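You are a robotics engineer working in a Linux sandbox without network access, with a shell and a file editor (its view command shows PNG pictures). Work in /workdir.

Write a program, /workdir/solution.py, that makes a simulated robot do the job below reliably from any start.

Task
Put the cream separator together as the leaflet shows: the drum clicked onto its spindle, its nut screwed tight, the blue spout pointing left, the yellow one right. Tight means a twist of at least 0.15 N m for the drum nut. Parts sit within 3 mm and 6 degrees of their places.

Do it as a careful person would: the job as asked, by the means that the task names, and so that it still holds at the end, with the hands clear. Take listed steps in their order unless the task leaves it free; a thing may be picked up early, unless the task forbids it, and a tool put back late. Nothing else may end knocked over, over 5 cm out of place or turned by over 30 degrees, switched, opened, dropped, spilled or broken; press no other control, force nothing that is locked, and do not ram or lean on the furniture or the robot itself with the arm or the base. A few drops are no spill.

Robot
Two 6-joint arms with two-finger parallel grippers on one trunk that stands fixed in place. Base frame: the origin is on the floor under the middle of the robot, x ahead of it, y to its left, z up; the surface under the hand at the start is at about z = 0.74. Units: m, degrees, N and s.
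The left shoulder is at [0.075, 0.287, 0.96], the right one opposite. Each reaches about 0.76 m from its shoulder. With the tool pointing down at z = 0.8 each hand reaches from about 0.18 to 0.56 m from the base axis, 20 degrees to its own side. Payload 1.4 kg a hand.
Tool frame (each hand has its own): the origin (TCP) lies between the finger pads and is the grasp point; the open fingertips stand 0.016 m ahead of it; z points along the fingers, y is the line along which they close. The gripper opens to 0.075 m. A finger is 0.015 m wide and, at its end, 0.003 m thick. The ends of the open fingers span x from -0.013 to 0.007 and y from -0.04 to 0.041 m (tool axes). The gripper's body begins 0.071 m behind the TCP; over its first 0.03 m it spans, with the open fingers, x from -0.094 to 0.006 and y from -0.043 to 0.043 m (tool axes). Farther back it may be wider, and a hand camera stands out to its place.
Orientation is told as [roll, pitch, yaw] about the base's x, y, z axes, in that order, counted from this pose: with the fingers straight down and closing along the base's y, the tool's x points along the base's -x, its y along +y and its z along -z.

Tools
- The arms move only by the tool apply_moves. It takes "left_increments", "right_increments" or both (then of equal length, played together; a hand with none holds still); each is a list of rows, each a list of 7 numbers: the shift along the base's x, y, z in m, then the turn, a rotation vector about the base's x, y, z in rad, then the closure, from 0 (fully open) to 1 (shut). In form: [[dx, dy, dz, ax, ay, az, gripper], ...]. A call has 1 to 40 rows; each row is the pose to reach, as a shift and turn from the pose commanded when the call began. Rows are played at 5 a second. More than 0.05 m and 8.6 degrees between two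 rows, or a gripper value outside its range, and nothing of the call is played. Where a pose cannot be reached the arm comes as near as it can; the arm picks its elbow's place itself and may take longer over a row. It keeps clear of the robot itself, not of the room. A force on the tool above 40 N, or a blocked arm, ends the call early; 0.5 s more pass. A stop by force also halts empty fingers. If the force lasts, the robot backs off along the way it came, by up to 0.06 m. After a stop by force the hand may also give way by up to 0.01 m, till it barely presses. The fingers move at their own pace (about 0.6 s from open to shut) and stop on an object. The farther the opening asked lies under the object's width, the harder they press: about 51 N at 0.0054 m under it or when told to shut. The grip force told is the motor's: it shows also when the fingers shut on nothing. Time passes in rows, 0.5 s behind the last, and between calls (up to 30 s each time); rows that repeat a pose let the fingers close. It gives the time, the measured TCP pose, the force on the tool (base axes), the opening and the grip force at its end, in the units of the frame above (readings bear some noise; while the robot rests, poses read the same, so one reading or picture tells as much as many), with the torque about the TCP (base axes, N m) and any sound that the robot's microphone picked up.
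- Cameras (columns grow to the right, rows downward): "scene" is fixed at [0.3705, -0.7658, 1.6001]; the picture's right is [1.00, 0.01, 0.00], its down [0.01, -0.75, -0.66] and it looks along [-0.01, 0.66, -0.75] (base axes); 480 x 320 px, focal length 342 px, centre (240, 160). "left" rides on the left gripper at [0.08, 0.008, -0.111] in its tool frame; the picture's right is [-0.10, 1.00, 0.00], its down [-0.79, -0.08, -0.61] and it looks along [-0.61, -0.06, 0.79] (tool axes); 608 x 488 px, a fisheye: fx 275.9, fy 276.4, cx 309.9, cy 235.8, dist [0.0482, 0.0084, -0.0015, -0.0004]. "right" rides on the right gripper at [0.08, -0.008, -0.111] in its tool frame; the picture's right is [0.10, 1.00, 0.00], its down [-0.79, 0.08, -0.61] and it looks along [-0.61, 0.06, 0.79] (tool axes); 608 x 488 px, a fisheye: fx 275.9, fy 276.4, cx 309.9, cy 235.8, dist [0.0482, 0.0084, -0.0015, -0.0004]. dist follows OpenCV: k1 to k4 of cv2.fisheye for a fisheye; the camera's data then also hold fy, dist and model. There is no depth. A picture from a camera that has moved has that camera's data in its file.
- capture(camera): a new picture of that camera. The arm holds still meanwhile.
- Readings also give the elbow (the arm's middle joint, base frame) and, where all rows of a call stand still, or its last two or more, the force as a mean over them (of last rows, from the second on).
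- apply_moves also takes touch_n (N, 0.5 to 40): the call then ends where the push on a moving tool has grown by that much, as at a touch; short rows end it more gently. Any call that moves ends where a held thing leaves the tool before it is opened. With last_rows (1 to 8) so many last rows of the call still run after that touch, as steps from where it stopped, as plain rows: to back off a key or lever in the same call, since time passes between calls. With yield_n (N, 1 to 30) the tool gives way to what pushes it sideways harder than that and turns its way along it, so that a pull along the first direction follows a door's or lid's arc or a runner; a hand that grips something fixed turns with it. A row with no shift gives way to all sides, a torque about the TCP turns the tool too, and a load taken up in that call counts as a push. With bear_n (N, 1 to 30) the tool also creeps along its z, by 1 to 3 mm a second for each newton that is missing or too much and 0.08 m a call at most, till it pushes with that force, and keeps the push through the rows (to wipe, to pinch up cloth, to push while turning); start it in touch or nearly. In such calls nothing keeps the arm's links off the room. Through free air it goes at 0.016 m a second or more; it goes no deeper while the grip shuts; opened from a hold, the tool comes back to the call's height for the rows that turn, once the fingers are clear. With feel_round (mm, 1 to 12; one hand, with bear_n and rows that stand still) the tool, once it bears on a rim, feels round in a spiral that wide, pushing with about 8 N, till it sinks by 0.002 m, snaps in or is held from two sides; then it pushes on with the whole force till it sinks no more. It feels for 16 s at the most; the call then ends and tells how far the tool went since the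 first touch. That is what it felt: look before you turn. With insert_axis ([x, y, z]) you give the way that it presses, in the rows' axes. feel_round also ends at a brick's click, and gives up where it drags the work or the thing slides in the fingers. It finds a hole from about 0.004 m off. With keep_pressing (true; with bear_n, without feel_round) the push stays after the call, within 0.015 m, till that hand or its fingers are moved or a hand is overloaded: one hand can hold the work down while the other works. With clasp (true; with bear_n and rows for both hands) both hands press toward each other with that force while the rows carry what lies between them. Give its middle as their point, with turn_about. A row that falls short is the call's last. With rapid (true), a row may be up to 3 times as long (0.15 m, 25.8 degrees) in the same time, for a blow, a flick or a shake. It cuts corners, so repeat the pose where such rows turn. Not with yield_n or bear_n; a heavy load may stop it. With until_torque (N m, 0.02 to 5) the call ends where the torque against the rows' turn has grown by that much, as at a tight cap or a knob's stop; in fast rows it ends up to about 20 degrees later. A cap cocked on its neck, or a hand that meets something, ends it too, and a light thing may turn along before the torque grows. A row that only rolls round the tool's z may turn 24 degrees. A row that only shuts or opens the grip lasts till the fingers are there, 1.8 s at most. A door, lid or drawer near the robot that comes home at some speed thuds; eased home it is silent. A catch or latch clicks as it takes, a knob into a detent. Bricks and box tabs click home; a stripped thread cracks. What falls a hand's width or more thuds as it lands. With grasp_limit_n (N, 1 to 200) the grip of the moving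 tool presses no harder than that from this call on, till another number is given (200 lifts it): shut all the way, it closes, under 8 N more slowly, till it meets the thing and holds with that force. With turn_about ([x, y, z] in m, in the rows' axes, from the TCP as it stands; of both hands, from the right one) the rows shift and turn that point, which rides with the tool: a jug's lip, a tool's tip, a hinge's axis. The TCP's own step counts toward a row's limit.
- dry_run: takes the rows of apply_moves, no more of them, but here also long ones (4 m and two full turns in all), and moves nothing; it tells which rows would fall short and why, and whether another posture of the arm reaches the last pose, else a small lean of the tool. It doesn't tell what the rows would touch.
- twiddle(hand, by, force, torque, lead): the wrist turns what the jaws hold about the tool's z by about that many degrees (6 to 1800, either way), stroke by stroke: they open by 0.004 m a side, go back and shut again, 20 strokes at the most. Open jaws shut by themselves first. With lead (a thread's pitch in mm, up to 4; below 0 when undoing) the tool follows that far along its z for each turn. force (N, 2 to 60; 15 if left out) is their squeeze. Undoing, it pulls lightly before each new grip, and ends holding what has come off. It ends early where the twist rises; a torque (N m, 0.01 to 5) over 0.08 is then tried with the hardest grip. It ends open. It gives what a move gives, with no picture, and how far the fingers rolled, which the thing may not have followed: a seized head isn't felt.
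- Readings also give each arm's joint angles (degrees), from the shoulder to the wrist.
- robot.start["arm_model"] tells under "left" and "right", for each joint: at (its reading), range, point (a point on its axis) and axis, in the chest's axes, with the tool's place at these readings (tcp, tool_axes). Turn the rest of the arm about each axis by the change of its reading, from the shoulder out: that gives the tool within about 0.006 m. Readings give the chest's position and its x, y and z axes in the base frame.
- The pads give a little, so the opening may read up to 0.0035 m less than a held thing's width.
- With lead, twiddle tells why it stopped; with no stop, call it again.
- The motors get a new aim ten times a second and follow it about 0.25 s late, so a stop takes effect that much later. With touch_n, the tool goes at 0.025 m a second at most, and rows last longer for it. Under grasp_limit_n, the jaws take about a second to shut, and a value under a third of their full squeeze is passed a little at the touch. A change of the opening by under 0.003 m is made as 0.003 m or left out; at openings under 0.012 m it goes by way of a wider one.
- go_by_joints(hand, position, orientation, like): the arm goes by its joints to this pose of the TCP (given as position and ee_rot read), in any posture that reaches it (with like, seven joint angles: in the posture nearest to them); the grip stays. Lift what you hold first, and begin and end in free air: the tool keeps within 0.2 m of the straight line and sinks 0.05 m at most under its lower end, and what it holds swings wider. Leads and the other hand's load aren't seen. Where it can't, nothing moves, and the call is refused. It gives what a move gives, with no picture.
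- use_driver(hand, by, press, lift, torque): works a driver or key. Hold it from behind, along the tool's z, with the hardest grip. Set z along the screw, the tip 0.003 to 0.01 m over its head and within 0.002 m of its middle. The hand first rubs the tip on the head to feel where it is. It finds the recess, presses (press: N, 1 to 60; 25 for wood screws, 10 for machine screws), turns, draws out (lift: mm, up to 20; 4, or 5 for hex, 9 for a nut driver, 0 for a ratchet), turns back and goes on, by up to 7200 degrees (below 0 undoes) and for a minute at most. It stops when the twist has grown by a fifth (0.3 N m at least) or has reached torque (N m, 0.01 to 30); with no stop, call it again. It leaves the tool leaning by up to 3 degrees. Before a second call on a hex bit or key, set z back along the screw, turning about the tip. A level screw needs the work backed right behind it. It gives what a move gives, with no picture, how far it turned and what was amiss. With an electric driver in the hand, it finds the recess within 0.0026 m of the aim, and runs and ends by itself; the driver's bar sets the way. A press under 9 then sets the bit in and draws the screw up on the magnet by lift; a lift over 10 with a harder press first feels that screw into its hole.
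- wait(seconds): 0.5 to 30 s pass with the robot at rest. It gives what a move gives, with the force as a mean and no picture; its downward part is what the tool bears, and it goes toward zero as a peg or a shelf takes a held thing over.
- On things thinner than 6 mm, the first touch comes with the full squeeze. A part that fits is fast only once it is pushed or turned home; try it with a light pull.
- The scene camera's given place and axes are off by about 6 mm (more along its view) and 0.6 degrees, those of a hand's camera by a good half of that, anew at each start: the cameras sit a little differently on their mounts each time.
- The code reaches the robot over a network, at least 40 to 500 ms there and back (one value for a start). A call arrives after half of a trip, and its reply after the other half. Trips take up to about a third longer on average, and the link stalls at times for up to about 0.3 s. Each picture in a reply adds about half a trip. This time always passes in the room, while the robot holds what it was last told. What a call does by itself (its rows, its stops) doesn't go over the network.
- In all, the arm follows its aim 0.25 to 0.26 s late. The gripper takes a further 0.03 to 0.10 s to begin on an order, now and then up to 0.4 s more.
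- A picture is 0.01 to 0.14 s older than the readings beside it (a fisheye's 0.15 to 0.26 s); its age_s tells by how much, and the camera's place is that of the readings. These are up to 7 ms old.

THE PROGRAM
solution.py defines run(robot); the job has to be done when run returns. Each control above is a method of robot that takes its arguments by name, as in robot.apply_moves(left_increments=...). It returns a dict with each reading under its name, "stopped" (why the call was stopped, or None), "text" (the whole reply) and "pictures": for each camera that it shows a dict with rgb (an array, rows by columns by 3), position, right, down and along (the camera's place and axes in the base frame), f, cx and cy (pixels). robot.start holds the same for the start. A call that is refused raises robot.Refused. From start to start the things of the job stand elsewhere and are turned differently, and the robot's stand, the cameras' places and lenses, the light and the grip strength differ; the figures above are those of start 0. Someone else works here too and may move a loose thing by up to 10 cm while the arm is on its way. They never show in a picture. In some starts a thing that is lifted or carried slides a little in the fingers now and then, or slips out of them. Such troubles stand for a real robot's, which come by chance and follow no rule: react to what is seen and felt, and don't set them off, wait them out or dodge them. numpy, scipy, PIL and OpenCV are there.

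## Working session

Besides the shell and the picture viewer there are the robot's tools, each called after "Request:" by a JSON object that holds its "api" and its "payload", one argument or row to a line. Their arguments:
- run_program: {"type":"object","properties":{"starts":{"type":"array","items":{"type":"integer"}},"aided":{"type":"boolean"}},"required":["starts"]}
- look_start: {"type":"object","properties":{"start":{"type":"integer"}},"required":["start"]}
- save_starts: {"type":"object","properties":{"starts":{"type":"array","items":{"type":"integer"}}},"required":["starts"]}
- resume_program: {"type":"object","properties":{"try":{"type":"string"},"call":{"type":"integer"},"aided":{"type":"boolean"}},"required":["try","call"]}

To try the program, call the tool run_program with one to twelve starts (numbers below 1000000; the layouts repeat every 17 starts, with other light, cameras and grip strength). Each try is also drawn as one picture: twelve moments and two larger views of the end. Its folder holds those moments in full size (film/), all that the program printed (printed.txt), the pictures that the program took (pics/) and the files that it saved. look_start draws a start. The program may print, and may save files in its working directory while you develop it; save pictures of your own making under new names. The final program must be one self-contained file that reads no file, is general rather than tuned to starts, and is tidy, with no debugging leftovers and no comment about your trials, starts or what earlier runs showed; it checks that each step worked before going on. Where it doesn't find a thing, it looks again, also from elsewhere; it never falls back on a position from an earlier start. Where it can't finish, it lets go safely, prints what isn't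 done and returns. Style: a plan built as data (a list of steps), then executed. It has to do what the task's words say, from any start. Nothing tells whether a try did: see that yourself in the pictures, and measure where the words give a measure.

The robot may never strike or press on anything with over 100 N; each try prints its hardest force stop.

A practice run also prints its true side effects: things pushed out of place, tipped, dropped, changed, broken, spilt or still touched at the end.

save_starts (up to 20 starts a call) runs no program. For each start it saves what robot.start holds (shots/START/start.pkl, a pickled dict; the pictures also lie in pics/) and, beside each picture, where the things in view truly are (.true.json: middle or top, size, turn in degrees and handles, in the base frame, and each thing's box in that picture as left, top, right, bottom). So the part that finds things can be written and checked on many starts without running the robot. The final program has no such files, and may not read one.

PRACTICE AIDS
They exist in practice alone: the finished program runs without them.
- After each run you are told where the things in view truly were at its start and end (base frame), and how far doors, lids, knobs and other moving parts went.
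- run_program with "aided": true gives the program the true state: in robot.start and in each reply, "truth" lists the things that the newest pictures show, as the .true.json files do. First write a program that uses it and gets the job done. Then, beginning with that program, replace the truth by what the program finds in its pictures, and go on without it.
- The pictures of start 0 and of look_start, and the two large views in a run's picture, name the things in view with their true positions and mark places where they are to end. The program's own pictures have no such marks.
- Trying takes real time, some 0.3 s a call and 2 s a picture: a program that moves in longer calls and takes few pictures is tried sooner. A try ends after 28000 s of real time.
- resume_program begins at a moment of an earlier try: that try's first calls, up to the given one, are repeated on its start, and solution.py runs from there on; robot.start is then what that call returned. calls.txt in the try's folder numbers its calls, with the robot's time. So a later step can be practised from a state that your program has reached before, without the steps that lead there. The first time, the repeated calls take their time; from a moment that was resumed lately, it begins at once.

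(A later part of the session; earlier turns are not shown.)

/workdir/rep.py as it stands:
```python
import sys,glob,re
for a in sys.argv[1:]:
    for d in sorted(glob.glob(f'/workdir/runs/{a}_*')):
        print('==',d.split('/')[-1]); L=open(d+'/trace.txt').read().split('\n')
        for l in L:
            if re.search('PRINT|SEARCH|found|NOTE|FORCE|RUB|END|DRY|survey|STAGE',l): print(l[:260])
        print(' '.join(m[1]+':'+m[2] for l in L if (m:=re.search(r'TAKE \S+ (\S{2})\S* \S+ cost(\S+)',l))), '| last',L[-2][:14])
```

```bash
cd /workdir && ls && python3 rep.py 054 2>&1 | tail -150
```

```text
arm.py
ba0.py
ba1.py
ba2.py
ba3.py
ba_a.pkl
ba_b.pkl
ba_c.pkl
ba_d.pkl
cal0.py
cal1.py
cal5.pkl
cams0.pkl
colours.pkl
dev.py
e1.py
e10.py
e2.py
e3.py
e4.py
e5.py
e6.py
e7.py
e8.py
e9.py
ed.py
ev.py
exp1.py
exp2.py
exp3.py
exp4.py
exp5.py
fing.py
fitk.py
fitshape.py
hdr.py
kin.py
lib.py
map0.pkl
map1.pkl
map2.pkl
map3.pkl
map4.pkl
map5.pkl
map6.pkl
map7.pkl
map8.pkl
mk.py
mont.py
o1.txt
o2.txt
pics
plot.py
rep.py
runs
s0.txt
s1.txt
sh.py
sh2.py
shapes0.py
shots
sim.py
solution.py
sph.npy
src
src_bak1
src_bak2
src_bak3
src_bak4
start0
sv0.pkl
sv1.pkl
sv2.pkl
sv3.pkl
sv4.pkl
sv5.pkl
sv6.pkl
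sv7.pkl
sv8.pkl
t1.py
t10.py
t11.py
t12.py
t13.py
t14.py
t15.py
t16.py
t17.py
t18.py
t19.py
t2.py
t20.py
t21.py
t22.py
t23.py
t24.py
t25.py
t26.py
t27.py
t28.py
t29.py
t3.py
t30.py
t31.py
t32.py
t33.py
t34.py
t35.py
t36.py
t37.py
t38.py
t39.py
t4.py
t40.py
t41.py
t42.py
t43.py
t44.py
t45.py
t46.py
t47.py
t48.py
t49.py
t5.py
t50.py
t51.py
t6.py
t7.py
t8.py
t9.py
tri.py
v
vis.py
x1.py
x2.py
x3.py
x4.py
x5.py
x6.py
x7.py
x8.py
x9.py
x_nut.py
zdev.py
zoom.py
== 054_start35
[41 91] survey [454.7  82.4 739.9] []
[59 159]   RUB [-0.6  0.2 92.1] tilt[ 2.4 -1.6] yaw20
[61 164] NOTE heard: snap
[302 595]   RUB [  1.3   1.2 173.5] tilt[-0.7 -0. ] yaw9
[642 1299] END [('skim', -1, 0, 90, 0, 0.827), ('crea', 0, 0, -89, 0, 0.871), ('cham', 0, 0, -140, 0, 0.915), ('tank', -1, 0, -80, 0, 0.945), ('stop', -2, 0, -50, 0, 0.953)]
bo:0.5 di:0.4 di:0.7 di:0.6 di:0.4 di:0.4 di:0.5 di:0.5 ho:0.0 nu:0.8 sp:0.2 sp:0.7 sp:0.2 sp:0.2 ch:0.6 fl:0.8 ta:1.1 st:0.9 sp:0.5 sp:0.6 | last [642 1299] END
== 054_start37
[41 111] survey [404.9  32.5 739.9] []
[41 111] TAKE drum bottom right cost4.3 w13.2 tilt120 h52 [476.8 -94.6 765.6] [26.  57.4 67.9 47.2 90.6  4.6] STAGE
[99 285] NOTE heard: snap
[497 1270] PRINT float chamber: the float chamber is not where it was
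[498 1274] SEARCH float chamber
[510 1300]   found [-19.5 492.1   0.9] tilt[ 0.1 -0.1] yaw-1
[631 1588] END [('skim', 0, 0, 93, 0, 0.827), ('crea', -1, 1, -89, 0, 0.871), ('cham', -1, 0, -150, 0, 0.915), ('tank', -2, 0, 28, 0, 0.945), ('stop', -2, 0, -38, 1, 0.953)]
bo:4.3 bo:2.2 bo:0.4 di:0.5 di:0.6 di:0.6 di:0.2 di:0.2 di:0.2 di:0.2 ho:0.4 nu:0.3 sp:0.3 sp:0.2 sp:0.1 sp:0.1 ch:0.6 ch:0.6 fl:0.7 ta:0.8 st:0.5 sp:0.6 sp:0.7 | last [631 1588] END
== 054_start39
[41 93] survey [404.5 -19.3 739.9] []
[76 196] NOTE heard: snap
[558 1189] END [('skim', 0, -1, 90, 0, 0.827), ('crea', 1, 0, -90, 0, 0.871), ('cham', 0, 0, 123, 0, 0.915), ('tank', 0, 0, 115, 0, 0.945), ('stop', 0, 0, -33, 1, 0.953)]
bo:3.1 bo:0.3 di:0.2 di:0.2 di:0.4 di:0.1 di:0.2 di:0.1 di:0.1 ho:0.0 nu:0.3 sp:0.2 sp:0.8 sp:0.1 sp:0.1 ch:0.6 fl:0.6 ta:1.2 st:0.5 sp:0.7 sp:0.6 | last [558 1189] END
== 054_start40
[41 92] survey [404.7  30.5 740. ] []
[65 168] NOTE heard: snap
[89 217]   RUB [ -0.9  -0.4 139.2] tilt[2.6 1.7] yaw50
[252 511] PRINT drum hood: the drum hood is not where it was
[253 514] SEARCH drum hood
[265 533]   found [-152.1  175.     0.2] tilt[ 0.1 -0. ] yaw-1
[309 617]   RUB [ -0.6  -0.  173.8] tilt[ 1.3 -1.1] yaw20
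[387 858] TAKE milk float left cost0.8 w56 tilt-0 h19 [301.8  41.  758.5] [ 54.1  34.5 114.4  31.1  90.  -95.5] STAGE
[587 1242] END [('skim', 0, 0, 90, 0, 0.827), ('crea', 0, 0, -89, 0, 0.871), ('cham', 1, 1, -110, 0, 0.915), ('tank', 1, 1, -124, 0, 0.945), ('stop', 1, 2, -48, 1, 0.953)]
bo:0.5 di:0.3 di:0.3 di:0.3 di:0.4 di:0.4 di:0.2 di:0.2 ho:0.2 ho:0.4 nu:0.4 fl:0.8 sp:0.3 sp:1.2 sp:0.2 sp:0.1 ch:0.6 fl:0.5 ta:1.2 st:0.5 sp:0.6 sp:0.7 | last [587 1242] END
== 054_start43
[41 95] survey [355.  -23.6 740. ] []
[41 95] TAKE drum bottom right cost5.0 w56 tilt-90 h1 [ 328.8 -133.3  785.7] [ 26.7  17.1 135.6   4.4  80.8   1.9] STAGE
[75 198] PRINT drum bottom: the drum bottom is not where it was
[103 258] NOTE heard: snap
[410 934] TAKE milk float right cost3.4 w56 tilt-30 h20 [218.2 -20.7 760. ] [ 39.4  30.2 141.6  -2.2  61.4 112.4] STAGE
[467 1050] PRINT cream spout: the cream spout is not where it was
[468 1053] SEARCH cream spout
[480 1077]   found [ 15.7 159.2   0.3] tilt[-0.1 -0.1] yaw72
[649 1402] END [('skim', 0, 0, 90, 0, 0.827), ('crea', 1, 1, -91, 0, 0.871), ('cham', 1, 0, -84, 0, 0.915), ('tank', 1, 0, -27, 0, 0.945), ('stop', 1, 0, -31, 1, 0.953)]
bo:5.0 bo:2.8 bo:0.3 di:0.8 di:0.9 di:0.4 di:0.7 di:0.2 di:0.2 di:0.2 ho:0.6 nu:0.3 fl:3.4 sp:1.0 sp:0.5 sp:1.0 sp:0.1 sp:0.1 ch:0.6 fl:1.8 ta:0.8 st:0.5 sp:0.7 sp:0.6 | last [649 1402] END
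== 054_start45
[41 92] survey [354.8 -17.8 740. ] []
[59 165]   RUB [ 0.2  1.2 93.6] tilt[ 0.1 -1.4] yaw140
[75 200] NOTE heard: snap
[304 603]   RUB [ -0.4   0.1 176.2] tilt[1.4 0.6] yaw20
[305 611]   RUB [  1.1   0.9 172.3] tilt[1.5 0.8] yaw20
[375 842] NOTE right hand out of reach, approached as far as the arm can: row 1 (row 1: the arm can't take that pose from this posture; short by 0.0 m and 3.0 degrees)
[376 843] PRINT drum nut: the right arm was stopped: out of reach
[387 864] NOTE right hand out of reach, approached as far as the arm can: row 1 (row 1: the arm can't take that pose from this posture; short by 0.0 m and 3.0 degrees)
[388 865] PRINT drum nut: the right arm was stopped: out of reach
[399 889] NOTE right hand out of reach, approached as far as the arm can: row 1 (row 1: the arm can't take that pose from this posture; short by 0.0 m and 3.0 degrees)
[400 890] PRINT drum nut: the right arm was stopped: out of reach
[411 912] NOTE right hand out of reach, approached as far as the arm can: row 1 (row 1: the arm can't take that pose from this posture; short by 0.0 m and 3.0 degrees)
[412 913] PRINT drum nut: the right arm was stopped: out of reach
[425 939] NOTE right hand out of reach, approached as far as the arm can: row 1 (row 1: the arm can't take that pose from this posture; short by 0.0 m and 4.0 degrees)
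[426 940] PRINT drum nut: the right arm was stopped: out of reach
[437 964] NOTE right hand out of reach, approached as far as the arm can: row 1 (row 1: the arm can't take that pose from this posture; short by 0.0 m and 4.0 degrees)
[438 964] PRINT drum nut: the right arm was stopped: out of reach
[449 987] NOTE right hand out of reach, approached as far as the arm can: row 1 (row 1: the arm can't take that pose from this posture; short by 0.0 m and 3.0 degrees)
[450 988] PRINT drum nut: the right arm was stopped: out of reach
[461 1011] NOTE right hand out of reach, approached as far as the arm can: row 1 (row 1: the arm can't take that pose from this posture; short by 0.0 m and 4.0 degrees)
[462 1012] PRINT drum nut: the right arm was stopped: out of reach
[462 1012] PRINT TROUBLE the drum nut failed 8 times
[466 1021] END [('disc', -1, 0, -59, 0, 0.847), ('disc', 0, 0, -30, 0, 0.858), ('disc', -1, 0, -30, 0, 0.851), ('disc', 0, 0, -59, 0, 0.854), ('disc', 0, 0, -50, 0, 0.861), ('disc', 0, 0, 29, 0, 0.865), ('top', 0, 0, -50, 0, 0.868), ('hood', 0, 0, 108, 0, 0.84
bo:3.2 bo:0.3 di:0.1 di:0.1 di:0.2 di:0.1 di:0.1 di:0.2 di:0.1 ho:0.0 nu:0.3 nu:0.4 nu:0.3 nu:0.3 nu:0.3 nu:0.3 nu:0.3 nu:0.3 | last [466 1021] END
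== 054_start46
[41 105] survey [355.1  77.7 739.9] []
[61 187]   RUB [ 1.2  1.1 95.8] tilt[2.3 1.9] yaw131
[65 195] PRINT drum bottom: the drum bottom is not where it was
[65 195] SEARCH drum bottom
[79 230]   found [-1.4  0.2 94.4] tilt[ 0.3 -0.1] yaw131
[104 289] NOTE heard: snap
[336 784]   RUB [  1.3   1.  172.5] tilt[0.5 0.4] yaw100
[416 1062] TAKE milk float left cost0.8 w56 tilt10 h21 [419.3  -8.4 760.4] [40.3 57.6 68.7 44.5 94.2 19.9] STAGE
[620 1500] END [('skim', -2, 0, 90, 0, 0.827), ('crea', -1, 0, -89, 0, 0.871), ('cham', -2, 1, -165, 0, 0.915), ('tank', -2, 0, 8, 0, 0.945), ('stop', -2, 0, -13, 1, 0.953)]
bo:4.0 bo:0.5 di:1.2 di:1.3 di:0.7 di:1.4 di:0.5 di:0.5 di:0.2 ho:0.1 nu:0.3 fl:0.8 sp:0.2 sp:0.4 sp:0.1 sp:0.1 ch:0.6 fl:0.4 ta:0.8 st:0.6 sp:0.5 sp:0.5 | last [620 1500] END
== 054_start47
[41 92] survey [404.4 131.6 739.9] []
[62 161] NOTE heard: snap
[228 459]   RUB [ -0.4  -0.7 133.9] tilt[2.9 1.5] yaw80
[379 831] PRINT skim spout: the skim spout is not where it was
[380 834] SEARCH skim spout
[392 854]   found [-125.6  190.7    0.4] tilt[ 0.1 -0.2] yaw73
[574 1182] END [('skim', 0, 0, 90, 0, 0.827), ('crea', 0, -1, -90, 0, 0.871), ('cham', -1, -2, 12, 0, 0.915), ('tank', -2, -3, -104, 0, 0.945), ('stop', -2, -3, -25, 1, 0.954)]
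bo:0.5 di:0.4 di:0.7 di:0.9 di:0.4 di:0.4 di:0.5 di:0.5 ho:0.0 nu:1.0 sp:0.3 sp:0.3 sp:0.6 sp:0.2 sp:0.1 ch:1.3 fl:1.1 ta:1.2 st:0.9 sp:0.5 sp:0.5 | last [574 1182] END
```

```bash
cd /workdir && wc -l src/* && cat src/i_job.py
```

```text
   192 src/a_geometry.py
   222 src/b_shapes.py
   202 src/c_picture.py
   240 src/d_belief.py
   125 src/e_room.py
   182 src/f_finding.py
   229 src/g_rig.py
   386 src/h_planning.py
   679 src/i_job.py
  2457 total


# ---------------------------------------------------------------- the job


@dataclass(frozen=True)
class Part:
    """A part to fit, in mm: its foot's height over the table when seated, and lifts above that seat."""

    kind: str
    seat: float
    clear: float  # the lift at which it passes over all that is built so far
    gates: tuple  # the lifts at which a snug fit begins
    bore: float = 0  # the height of those fits in the part
    drop: float = 0  # the lift at which the fingers let go
    aim: float = 0.7  # how exactly it is aimed
    bite: float = 3.2  # how far past a gate it surely is in
    rubs: tuple = (2.5, 4)  # how far it may be rubbed about on a rim
    on: str = "base"  # the part whose axis it shares
    mass: float = 0.03  # in kg
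    yaw: float = 0
    finish: str = None  # what makes it fast


SKIM = Part("skim spout", 87.3, clear=102, gates=(12.5, 5.5), aim=1, rubs=(), yaw=90)
CREAM = Part("cream spout", 131.3, clear=58, gates=(5.5,), aim=1, rubs=(), yaw=-90)
CHAMBER = Part("float chamber", 175.3, clear=22, gates=(5.5,), aim=1, rubs=())
FLOAT = Part("milk float", 184, clear=39, gates=(5,), drop=1.5, bite=2.6, rubs=(), on="float chamber")
TANK = Part("milk tank", 205.2, clear=24, gates=(6.5,), aim=1, rubs=(), mass=0.2)
PLAN = [
    ("fit", Part("drum bottom", 89, clear=24, gates=(10.3,), drop=1, mass=0.2, finish="click")),
    *[("fit", Part("cone disc", 105.3 + 3.5 * i, clear=82 - 3.5 * i, gates=(55.7 - 3.5 * i, 41.2 - 3.5 * i), bore=16,
                   drop=max(9 - 3.5 * i, 2))) for i in range(6)],
    ("fit", Part("top disc", 126.3, clear=61, gates=(34.7, 20.2), bore=16, drop=2)),
    ("fit", Part("drum hood", 105.3, clear=84, gates=(16.7,), bore=55)),
    ("fit", Part("drum nut", 163.3, clear=26, gates=(13.7,), bite=2.3, finish="screw")),
    *[("keep_in_reach", part) for part in (FLOAT, CREAM, CHAMBER, TANK)],
    ("fit", SKIM),
    ("fit", CREAM),
    ("aim", SKIM),
    ("aim", CREAM),
    ("fit", CHAMBER),
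    ("fit", FLOAT),
    ("fit", TANK),
    ("fit", Part("tank stopper", 213.2, clear=31, gates=(17.8,), aim=1, rubs=(), on="milk tank", finish="plug")),
    ("aim", SKIM),
    ("aim", CREAM),
]
THREAD_PITCH = 1.5
TIGHT = 0.3
LIKELY, SURE = 0.36, 0.58
PUSHES = (15, 20, 25, 30, 35)
IN_REACH = np.minimum(*(norm(GRID - shoulder(hand)[:2]) for hand in SIDE)) < 0.8
# Where the left hand looks from first, as x, y, z, yaw and pitch; the right one mirrors it.
VIEWS = [(0.27, 0.30, 1.0, 0, 0), (0.22, 0.12, 0.99, -15, 0), (0.36, 0.2, 1.0, -70, 10), (0.33, 0.12, 0.97, 30, 0), (0.30, 0.0, 0.97, -20, 10),
         (0.44, 0.02, 1.0, -55, 22), (0.50, 0.22, 1.0, -15, 22), (0.48, 0.44, 1.0, 10, 22), (0.30, 0.48, 0.99, 35, 5)]
VIEW_OFFSETS = [(0, 0, 0, 0, 0), (-0.03, 0.03, 0.01, 8, 5), (-0.02, -0.02, -0.01, -8, 8)]
PARKED = (0.22, 0.52, 1.03, 55, 15)
SEARCH_ORDER = [SPOUTS + ("milk tank", "float chamber", "top disc", "milk float"),
                ("cone disc", "drum hood", "drum bottom", "tank stopper", "drum nut")]


def mirrored(hand, view):
    x, y, z, yaw, pitch = view
    return frame([x, y * SIDE[hand], z], pointing(yaw * DEG * SIDE[hand], pitch * DEG))


def leaning(thing):
    """How a thing rests with one side on the board's edge, as a tilt and its origin's height."""
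    tilt = np.arctan2(BOARD - TABLE, 1.6 * thing.body.radius)
    return tilt, TABLE + thing.body.radius * np.sin(tilt)


def usual_rests(thing):
    """How a thing may rest before anyone has touched it."""
    if thing.kind in ON_PEGS:
        return [(0, PEG_SEAT)]
    if thing.kind == "tank stopper":
        return [(0, BOARD)]
    if thing.kind == "drum nut":
        return [(0, TABLE), (0, BOARD)]
    return [(tilt, TABLE + height) for tilt, height in thing.body.rests()
            if tilt == 0 or thing.kind == "drum bottom" and 100 * DEG < tilt < 130 * DEG]


def rests_on(thing, floor):
    """Every way in which a thing may lie on a flat top. The nut and the float are the same either way up."""
    return [(tilt, floor + height) for tilt, height in thing.body.rests()
            if tilt < 170 * DEG or thing.kind not in ("drum nut", "milk float")]


class Job:
    def __init__(self, robot):
        self.rig = Rig(robot, ["base"] + [part.kind for action, part in PLAN if action == "fit"])
        self.room = Room()
        self.troubles = Trouble, robot.Refused, ValueError
        self.parked = set()
        self.shunned = {hand: [] for hand in SIDE}
        self.grasp = self.hand = None

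    @property
    def belief(self):
        return self.rig.belief

    @property
    def planner(self):
        return Planner(self.belief, self.room, self.shunned)

    def seat_of(self, part, lift=0, spin=np.eye(4)):
        base, under = self.belief.one("base").pose, self.belief.one(part.on)
        aside = (under.pose - base)[:3, 3] * [1, 1, 0] if under.fitted else 0
        return shifted(base, aside) @ frame((part.seat + lift) * MM * Z, turn(part.yaw * DEG * Z)) @ spin

    def lifted(self, thing, part):
        """How many millimetres a thing is over its seat."""
        return (self.belief.where(thing) - self.seat_of(part))[2, 3] / MM

    def on_stack(self, thing):
        return norm((self.belief.where(thing) - self.belief.one("base").pose)[:2, 3]) < 30 * MM

    # ---- seeing

    def survey(self):
        """Looks over the table with both hands, from other places if need be, and finds everything."""
        rig = self.rig
        for hand in SIDE:
            rig.anchor(hand)
        rig.move("right", [joints_for("right", mirrored("right", PARKED))], BRISK)
        for offset in VIEW_OFFSETS:
            pictures = []
            for hand in SIDE:
                for view in VIEWS:
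                    rig.move(hand, [joints_for(hand, mirrored(hand, np.add(view, offset)))], BRISK)
                    pictures.append(rig.picture(hand))
                rig.move(hand, [joints_for(hand, mirrored(hand, PARKED))], BRISK)
                self.parked.add(hand)
            try:
                self.chart(pictures)
                break
            except Trouble as trouble:
                print(f"Looking again: {trouble}")
                rig.belief, self.room = Belief([thing.kind for thing in self.belief.things]), Room()
                rig.take(rig.reply)
        else:
            raise Trouble("the separator's base and peg board were not found")
        for thing in self.belief.things:
            if thing.pose is None:
                self.search(thing)

    def chart(self, pictures):
        """Finds the base, the table and the parts in the pictures of a survey."""
        readings = self.belief.readings
        belief = self.rig.belief = find_base(self.belief, pictures)
        self.room.map_table(belief, pictures)
        for kinds in SEARCH_ORDER:
            allowed = (self.room.to_edge > 0) & IN_REACH & ((self.room.to_tall > 0) | (kinds is SEARCH_ORDER[0]))
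            for kind in kinds:
                for thing in belief.all(kind):
                    rests = usual_rests(thing) + [leaning(thing)] * (kind == "drum nut")
                    guess = next(guesses_on_table(belief, pictures, thing, rests, allowed, by_hue=True), None)
                    if not guess or guess.merit < 0.5:
                        guess = best_of([guess] * bool(guess) + self.guesses_by_outline(pictures, thing, allowed))
                    if guess:
                        belief.suppose(thing, guess.pose, guess.deviations)
            sweep(belief, pictures, sorted(belief.known(), key=lambda thing: -thing.body.radius))
            self.room.map_table(belief, pictures)
        self.room.map_board(belief)
        belief.follow(readings)

    def guesses_by_outline(self, pictures, thing, allowed):
        """Glare can wash a hue out. The outline alone then has to do, away from the leaflet's lines."""
        allowed = allowed & (self.room.to_tall > 30 * MM)
        return list(guesses_on_table(self.belief, pictures, thing, usual_rests(thing), allowed, by_hue=False))

    def guesses_anyhow(self, pictures, thing, allowed):
        """Where a thing may lie in any way. Odd ways count less, unless the board's edge props it."""
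        beside = self.room.beside_board(level(TABLE)).reshape(allowed.shape)
        ways = [(usual_rests(thing), allowed), ([leaning(thing)], (beside > -10 * MM) & (beside < thing.body.radius + 10 * MM)),
                (rests_on(thing, TABLE), beside > 0), (rests_on(thing, BOARD), beside < 0)]
        for odd, (rests, cells) in enumerate(ways):
            for guess in guesses_on_table(self.belief, pictures, thing, rests, allowed & cells, by_hue=True):
                if not self.room.buries(thing, guess.pose):
                    yield replace(guess, merit=0.8 * guess.merit) if odd and not self.room.props(thing, guess.pose) else guess

    def look(self, hand, wanted=None):
        """Takes a picture and fits all that it shows; gives the things that fit. A held one may have slid."""
        belief, fitting = self.belief, set()
        picture = self.picture = self.rig.picture(hand)
        belief.attend(picture)
        belief.see_fingers(picture)
        for thing in sorted(belief.known(), key=lambda thing: (thing.kind != "base", -thing.body.radius)):
            if thing.kind != "base":
                belief.loosen(thing, spread(0.3, 0.3, 0.4, 0.4) if thing.holder else spread(0.1, 0.02, 0.02, 0.05))
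            quality = belief.see(picture, thing) or 0
            for slide in (3, 7, 12) if thing.holder == hand else ():
                if quality < 0.55:
                    belief.slide(thing, slide)
                    quality = belief.see(picture, thing) or 0
            if quality < LEAST_QUALITY and not thing.holder and not thing.fitted:
                if thing is wanted or not thing.faint and in_plain_view(belief, picture, thing):
                    belief.loosen(thing, spread(3, 1.5, 2, 4))
                    quality, thing.missed = belief.see(picture, thing) or 0, True
            if quality >= LEAST_QUALITY:
                fitting.add(thing)
                thing.missed = False
        return fitting

    def confirm(self, hand, thing):
        """Checks that a thing is where it should be. If the stand hides it, a look from elsewhere has to do."""
        if thing not in self.look(hand, thing):
            hidden = behind_stand(self.picture.eye, carry(self.belief.where(thing), thing.body.skin(8 * MM))).mean() > 0.3
            if not (hidden and (thing.faint or thing.holder)):
                raise Trouble(f"the {thing.kind} is not where it was")
            thing.missed = False

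    def wide_views(self, place):
        """The survey's views that are free now, as hands and tool poses, those nearest to a place first."""
        views = []
        for hand, view in product(SIDE, VIEWS):
            tools = np.array([shifted(mirrored(hand, view), height * Z) for height in (0, 0.07)])
            views += [(hand, tool) for tool in tools[self.planner.free_views(hand, tools)][:1]]
        return sorted(views, key=lambda view: norm(place - carry(view[1], np.array([-0.03, 0, 0.22]))))

    def photograph(self, views):
        """Pictures from those of these views that the arms can get to."""
        pictures = []
        for hand, tool in sorted(views, key=lambda view: view[0] != self.hand):
            with suppress(Trouble):
                self.travel(hand, tool)
                self.rig.set_opening(hand, OPEN)
                self.look(hand)
                pictures.append(self.picture)
        return pictures

    def guesses_round(self, place, within, pictures, thing, part, last):
        """Where a thing may be near a place, the likeliest first: on the table, at its last pose, or on the stack."""
        if not pictures:
            return []
        allowed = (self.room.to_edge > 0) & IN_REACH & (norm(GRID - place[:2]) < within)
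        guesses = list(self.guesses_anyhow(pictures, thing, allowed))
        if last is not None and norm(carry(last, thing.middle) - place) < within:
            guesses += weigh(self.belief, pictures, thing, last, spread(3, 2, 4, 4))
        if part and norm((place - self.seat_of(part)[:3, 3])[:2]) < within / 2:
            guesses += guesses_over(self.belief, pictures, thing, self.seat_of(part), part.clear * MM)
        return sorted(guesses or self.guesses_by_outline(pictures, thing, allowed), key=lambda guess: -guess.merit)

    def search(self, thing, part=None):
        """Looks for a thing round where it was last, then farther off. A doubtful find gets a closer look."""
        last, thing.pose, pictures, refuted = thing.pose, None, [], []
        place = self.belief.one("base").pose[:3, 3] if last is None else carry(last, thing.middle)
        wide = self.wide_views(place)
        for views, within in ((self.planner.viewpoints(thing, place), 0.15), (wide[:4], 0.3), (wide[4:], 2)):
            pictures += self.photograph(views)
            for guess in self.guesses_round(place, within, pictures, thing, part, last)[:3]:
                middle, closest = carry(guess.pose, thing.middle), pictures
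                if any(norm(middle - wrong) < 20 * MM for wrong in refuted):
                    continue
                if guess.merit < SURE and norm(middle - place) > 30 * MM:
                    closest = self.photograph(self.planner.viewpoints(thing, middle))
                    guess = best_of(self.guesses_round(middle, 30 * MM, closest, thing, part, guess.pose))
                if guess and guess.merit > LIKELY:
                    self.belief.suppose(thing, guess.pose, guess.deviations)
                    sweep(self.belief, closest, [thing])
                    thing.missed, thing.faint = False, norm(carry(thing.pose, thing.middle) - place) < 4 * MM
                    return
                refuted.append(middle)

    def doubted(self):
        return [thing for thing in self.belief.known() if thing.missed and not thing.fitted and not thing.holder]

    def find_lost(self, thing, part):
        """Looks for all that has gone from its place; this thing has to be found."""
        for other in self.doubted() + [thing] * (thing.pose is None):
            self.search(other, part if other is thing else None)
        if thing.pose is None:
            raise Trouble(f"the {thing.kind} was not found")

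    # ---- moving

    def park(self, hand):
        if hand not in self.parked:
            self.go(hand, mirrored(hand, PARKED))
            self.parked.add(hand)

    def travel(self, hand, tool, beyond=None):
        """Goes to a tool pose with the other arm out of the way."""
        self.park(OTHER[hand])
        self.parked.discard(hand)
        self.go(hand, tool, beyond)

    def go(self, hand, tool, beyond=None):
        """Takes a clear path to a tool pose, if the robot finds it in reach, and the pose beyond it too."""
< truncated lines 303-390 >
...age, LIFT, self.rig.width(hand) + PLAY) for stage in stages)
        stage = next((stage for stage in stages if stage is not None), None)
        if stage is None:
            raise Trouble(f"the {thing.kind} can't be put down as it is held")
        self.travel(hand, shifted(stage, LIFT * Z) @ inverse(thing.pose), stage @ inverse(thing.pose))
        self.look(hand, thing)
        self.rig.glide(hand, shifted(stage, 6 * MM * Z) @ inverse(thing.pose))
        self.rig.glide(hand, shifted(stage, -2 * MM * Z) @ inverse(thing.pose), SLOW, free=False)
        self.let_go(hand, thing, self.belief.where(thing), LIFT)
        self.confirm(hand, thing)

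    def fetch(self, thing, part):
        """Gets a thing into a hand that can fit it, with a change of grip on the table if need be."""
        for _ in range(3):
            self.take(thing, self.planner.transfer(thing, self.seat_of(part, part.drop), (part.clear - part.drop) * MM))
            self.lift(thing, part)
            self.confirm(self.hand, thing)
            if self.grasp.stage is None:
                return
            self.set_down(thing, chain([self.grasp.stage], self.planner.stages(thing)))
        raise Trouble(f"no good grip on the {thing.kind} was found")

    # ---- fitting

    def pass_gate(self, thing, part, lift, beyond, rubs):
        """Lowers a held part a little way into a snug fit; True if it went in.

        It aims so many millimetres beyond the fit, along the camera's view, which tells distance worst.
        On a rim, it rubs the part about by these reaches.
        """
        rig, hand, bore = self.rig, thing.holder, part.bore * MM * Z
        gate = carry(self.seat_of(part, lift), bore)
        gate += beyond * MM * unit((gate - self.picture.eye) * [1, 1, 0])

        def point():
            return carry(self.belief.where(thing), bore)

        for _ in range(3):
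            miss = point() + rig.sinking(hand, point(), (point() - gate)[2])[1] - gate
            if norm(miss) < part.aim * MM:
                break
            rig.move(hand, [rig.joints(hand) + rig.swing(hand, point(), -miss)], SLOW)
        rig.move(hand, [rig.joints(hand) + rig.sinking(hand, point(), (point() - gate)[2] + 7 * MM)[0]], SLOW, free=False)
        for reach in (*rubs, None):
            if (point() - gate)[2] < -part.bite * MM:
                return True
            if reach:
                rig.rub(hand, point(), gate - point(), reach * MM)
        return False

    def insert(self, thing, part):
        """Lowers a held part onto the stack."""
        rig, hand = self.rig, thing.holder
        low = self.seat_of(part, part.drop)
        goal = self.planner.best_spin(thing, low, (part.clear - part.drop) * MM, rig.width(hand) + PLAY)
        if goal is None:
            raise Trouble(f"the {thing.kind} can't be fitted as it is held")

        def tool(lift):
            return self.seat_of(part, lift, inverse(low) @ goal) @ inverse(thing.pose)

        self.shunned[hand].append(tool(part.drop))
        rig.sounds = ""
        self.travel(hand, tool(part.clear), tool(part.drop))
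        self.confirm(hand, thing)
        for gate in part.gates:
            for attempt, beyond in enumerate((0, 1.5, -1.5, 0)):
                if attempt or self.lifted(thing, part) > gate + 11:
                    rig.glide(hand, tool(gate + 8))
                    self.confirm(hand, thing)
                if self.pass_gate(thing, part, gate, beyond, part.rubs or (1.5,) * (attempt == 3)):
                    break
            else:
                raise Trouble(f"the {thing.kind} does not go in")
        if self.lifted(thing, part) > part.drop + 1.5 or part.kind in SPOUTS:
            rig.glide(hand, tool(part.drop - 1), CALM, free=False)
        self.shunned[hand].pop()

    def engaged(self, thing, part):
        """Whether a part is so far into its thread or plug hole that it must not be pulled up again."""
        return part.finish in ("screw", "plug") and self.on_stack(thing) and self.lifted(thing, part) < 11.5

    def seated(self, thing, part):
        error = difference(self.belief.where(thing), self.seat_of(part))
        return norm(error[:3]) < 2.5 * MM and angle_between(self.belief.where(thing)[:3, 2], Z) < 3 * DEG

    def release(self, thing, part):
        """Lets a part go on the stack, and checks that it sits in its place."""
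        hand, turned = self.hand, heading(self.belief.where(thing)[:, 0]) - heading(self.seat_of(part)[:, 0])
        self.let_go(hand, thing, self.seat_of(part, 0, frame(rotation=turn(turned * Z))), (part.clear - part.drop) * MM, 0.7)
        if part.finish:
            return
        self.confirm(hand, thing)
        if not self.seated(thing, part):
            thing.missed = True
            raise Trouble(f"the {thing.kind} does not sit right")

    def upright_tool(self, thing, part, lift):
        """The tool pose at which a held thing stands on the stack's axis at this lift, turned as it is."""
        turned = heading(self.belief.where(thing)[:, 0]) - heading(self.seat_of(part)[:, 0])
        return self.seat_of(part, lift, frame(rotation=turn(turned * Z))) @ inverse(thing.pose)

    def push(self, thing, part, force):
        self.rig.press(thing.holder, self.upright_tool(thing, part, max(self.lifted(thing, part) - 4, 0)), force)

    def click(self, thing, part):
        """Presses the drum home, with a steeper grip if the hand leans too far to push."""
        if "snap" not in self.rig.sounds and angle_between(self.belief.tool(thing.holder)[:3, 2], -Z) > 32 * DEG:
            self.let_go(thing.holder, thing, self.belief.where(thing), LIFT)
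            self.confirm(self.hand, thing)
            self.take(thing, self.planner.steepest(thing))
        for force in PUSHES[1:]:
            if "snap" not in self.rig.sounds:
                self.push(thing, part, force)
        if "snap" not in self.rig.sounds:
            raise Trouble("the drum does not click")

    def plug(self, thing, part):
        """Pushes the stopper ever harder, till it is down."""
        for force in PUSHES:
            self.push(thing, part, force)
            if self.lifted(thing, part) < 3.5:
                self.confirm(thing.holder, thing)
                if self.lifted(thing, part) < 1.5:
                    break
        if self.lifted(thing, part) > 2.5:
            raise Trouble("the stopper does not go home")
        centred = self.upright_tool(thing, replace(part, on="base"), self.lifted(thing, part) - 1)
        self.rig.urge(thing.holder, centred, np.eye(3)[:, :2], 1.8 * MM)

    def screw(self, thing, part):
        """Runs the nut down stroke by stroke with a light grip, and tightens it in short turns with a firm one."""
        rig, hand = self.rig, thing.holder

        def carried(tool, angles, sink=0):
            return [nudged(tool, np.r_[0, 0, -sink, 0, 0, angle], self.seat_of(part)[:3, 3]) for angle in angles]

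        def grip(pitch):
            pad = self.seat_of(part, self.lifted(thing, part) + 13)[:3, 3]
            rotation = pointing(heading(pad - shoulder(hand)), pitch)
            return frame(pad - rotation @ PAD, rotation)

        def arc(tool):
            return self.planner.longest_arc(hand, tool, self.seat_of(part)[:3, 3])

        start = self.belief.tool(hand)
        rig.wind(hand, carried(start, np.linspace(0, max(arc(start)[0], -90 * DEG), 14), 2 * MM))
        self.belief.suppose(thing, self.seat_of(part, np.clip(self.lifted(thing, part), 0, 10)), spread(0.3, 1.5, 1, 0.1))
        pitch = max(np.arange(15, 50, 5) * DEG, key=lambda pitch: min(np.ptp(arc(grip(pitch))), 170 * DEG) - 0.7 * pitch)
        last, first = arc(grip(pitch))
        for stroke in range(int(10 * 2 * np.pi / max(first - last, 60 * DEG))):
            rig.set_opening(hand, 44 * MM)
            tools = carried(grip(pitch), np.linspace(last if stroke else wrap(heading(-self.belief.tool(hand)[:3, 0]) - heading(-grip(pitch)[:3, 0])), first, 12))
            rig.move(hand, [self.belief.joints_to(hand, tool) for tool in tools], BRISK)
            self.confirm(hand, thing)
            near = self.lifted(thing, part) < 1
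            rig.set_opening(hand, 0, 30 if near else 14)
            tools = carried(self.belief.tool(hand), np.linspace(0, last - first, int((first - last) / (7 * DEG)) + 2), 2 * MM)
            rows = 2 if near else len(tools)
            for row in range(0, len(tools) - 1, rows):
                if rig.wind(hand, tools[row:row + rows + 1]) > TIGHT and near:
                    return
            sunk = min(THREAD_PITCH * (first - last) / (2 * np.pi), self.lifted(thing, part))
            thing.pose = shifted(thing.pose, -sunk * MM * Z)
            self.belief.loosen(thing, spread(0.1, 0.4, 0.5, 0))
        raise Trouble("the nut does not come tight")

    def assemble(self, thing, part):
        """Puts a thing in its place."""
        if not thing.holder:
            self.find_lost(thing, part)
            if self.seated(thing, part) and not part.finish:
                return
            if self.engaged(thing, part):
                self.take(thing, self.planner.steepest(thing))
            else:
                self.fetch(thing, part)
        if not self.engaged(thing, part):
            self.insert(thing, part)
        if part.finish:
            getattr(self, part.finish)(thing, part)
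        self.release(thing, part)

    def put_aside(self, thing, part):
        """Moves a thing to a free place if the stack will be in the way when its turn comes."""
        if thing.holder:
            self.set_down(thing, self.planner.stages(thing))
        self.find_lost(thing, part)
        seats = {step.kind: self.seat_of(step) for action, step in PLAN[:PLAN.index(("fit", part))] if action == "fit"}
        later = [body for other in self.belief.known() if other is not thing
                 for body in other.bodies(other.pose if other.fitted else seats.get(other.kind, other.pose))]
        grasp = self.planner.transfer(thing, self.seat_of(part, part.drop), (part.clear - part.drop) * MM, later)
        if grasp and grasp.stage is not None:
            self.take(thing, grasp)
            self.lift(thing, part)
            self.confirm(grasp.hand, thing)
            self.set_down(thing, chain([grasp.stage], self.planner.stages(thing)))

    def swing(self, thing, part):
        """Looks at a spout's nozzle from close by; if it is off its direction, swings it there between the fingers."""
        rig, grasp = self.rig, self.planner.fork(thing)
        allowed = (4 if self.belief.one("milk tank").fitted else 2.5) * DEG
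        self.approach(thing, grasp)
        for _ in range(4):
            self.belief.suppose(thing, find_yaw(self.belief, [self.picture], thing), spread(0.5, 0.5, 0.5, 2))
            self.confirm(grasp.hand, thing)
            if abs(difference(thing.pose, self.seat_of(part))[5]) < allowed:
                return
            self.straddle(thing, grasp)
            rig.set_opening(grasp.hand, (grasp.grip.width + 1) * MM)
            goal = self.seat_of(part) @ grasp.pose
            rig.urge(grasp.hand, goal, goal[:3, 1:2], MM)
            self.let_go(grasp.hand, thing, self.seat_of(part), LIFT)
            self.look(grasp.hand)
        raise Trouble(f"the {thing.kind} does not point its way")

    def recover(self, thing, part, regrip):
        """Gets the hand clear after a trouble, with the thing if it still has it."""
        hand = self.hand
        if thing.holder and not self.holds(hand):
            self.belief.suppose(thing, self.belief.where(thing), spread(5, 5, 5, 5))
            self.rig.servos[hand].mass, thing.missed = 0, True
        if thing.holder and self.engaged(thing, part):
            self.let_go(hand, thing, self.belief.where(thing), LIFT)
        elif thing.holder:
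            self.lift(thing, part)
            if thing not in self.look(hand, thing) or regrip:
                self.set_down(thing, self.planner.stages(thing))
        elif hand and hand not in self.parked:
            if self.rig.closure[hand] == 1:
                self.rig.set_opening(hand, self.rig.width(hand) + 1.5 * PLAY)
            self.get_clear(hand, LIFT * (self.belief.tool(hand)[2, 3] < SAFE_HEIGHT))

    def persist(self, work, thing, part, tries=8):
        """Does a piece of work, trying anew after each trouble."""
        for attempt in range(tries):
            with suppress(*self.troubles):
                if attempt:
                    self.recover(thing, part, regrip=attempt % 2 == 0)
            try:
                work(thing, part)
                self.shunned = {hand: [] for hand in SIDE}
                return
            except self.troubles as trouble:
                print(f"{part.kind}: {trouble}")
        raise Trouble(f"the {part.kind} failed {tries} times")

    # ---- the plan's actions

    def fit(self, part):
        thing = min((thing for thing in self.belief.all(part.kind) if not thing.fitted), key=lambda thing: thing.pose is None)
        self.persist(self.assemble, thing, part)
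        thing.fitted = True

    def keep_in_reach(self, part):
        thing = self.belief.one(part.kind)
        try:
            self.persist(self.put_aside, thing, part, tries=3)
        except Trouble:
            self.recover(thing, part, regrip=True)

    def aim(self, part):
        self.persist(self.swing, self.belief.one(part.kind), part)

    def withdraw(self):
        """Puts down what is still held and takes both hands clear."""
        for hand in sorted(SIDE, key=lambda hand: hand != self.hand):
            thing = self.belief.held(hand)
            with suppress(*self.troubles):
                if thing and self.holds(hand):
                    self.set_down(thing, self.planner.stages(thing))
            with suppress(*self.troubles):
                if thing and thing.holder:
                    self.unload(thing)
            with suppress(*self.troubles):
                self.park(hand)

    def unload(self, thing):
        """Lowers a held thing straight onto whatever is under it and lets it go."""
        hand, bodies = thing.holder, self.belief.bodies(but=thing)
        skin = carry(self.belief.where(thing), thing.body.skin(8 * MM))
        depth = next(depth for depth in np.arange(0, 1, 2 * MM) if self.room.gap(skin - (depth + 2 * MM) * Z, bodies).min() < 0)
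        with suppress(*self.troubles):
            self.rise(hand, -depth)
        self.let_go(hand, thing, self.belief.where(thing), LIFT)


def run(robot):
    job, steps = Job(robot), list(PLAN)
    try:
        job.survey()
        while steps:
            action, part = steps[0]
            getattr(job, action)(part)
            steps.pop(0)
        print("The separator is assembled.")
    except job.troubles as trouble:
        print(f"Stopped: {trouble}. Not done: " + ", ".join(f"{action} the {part.kind}" for action, part in steps))
    finally:
        job.withdraw()
```

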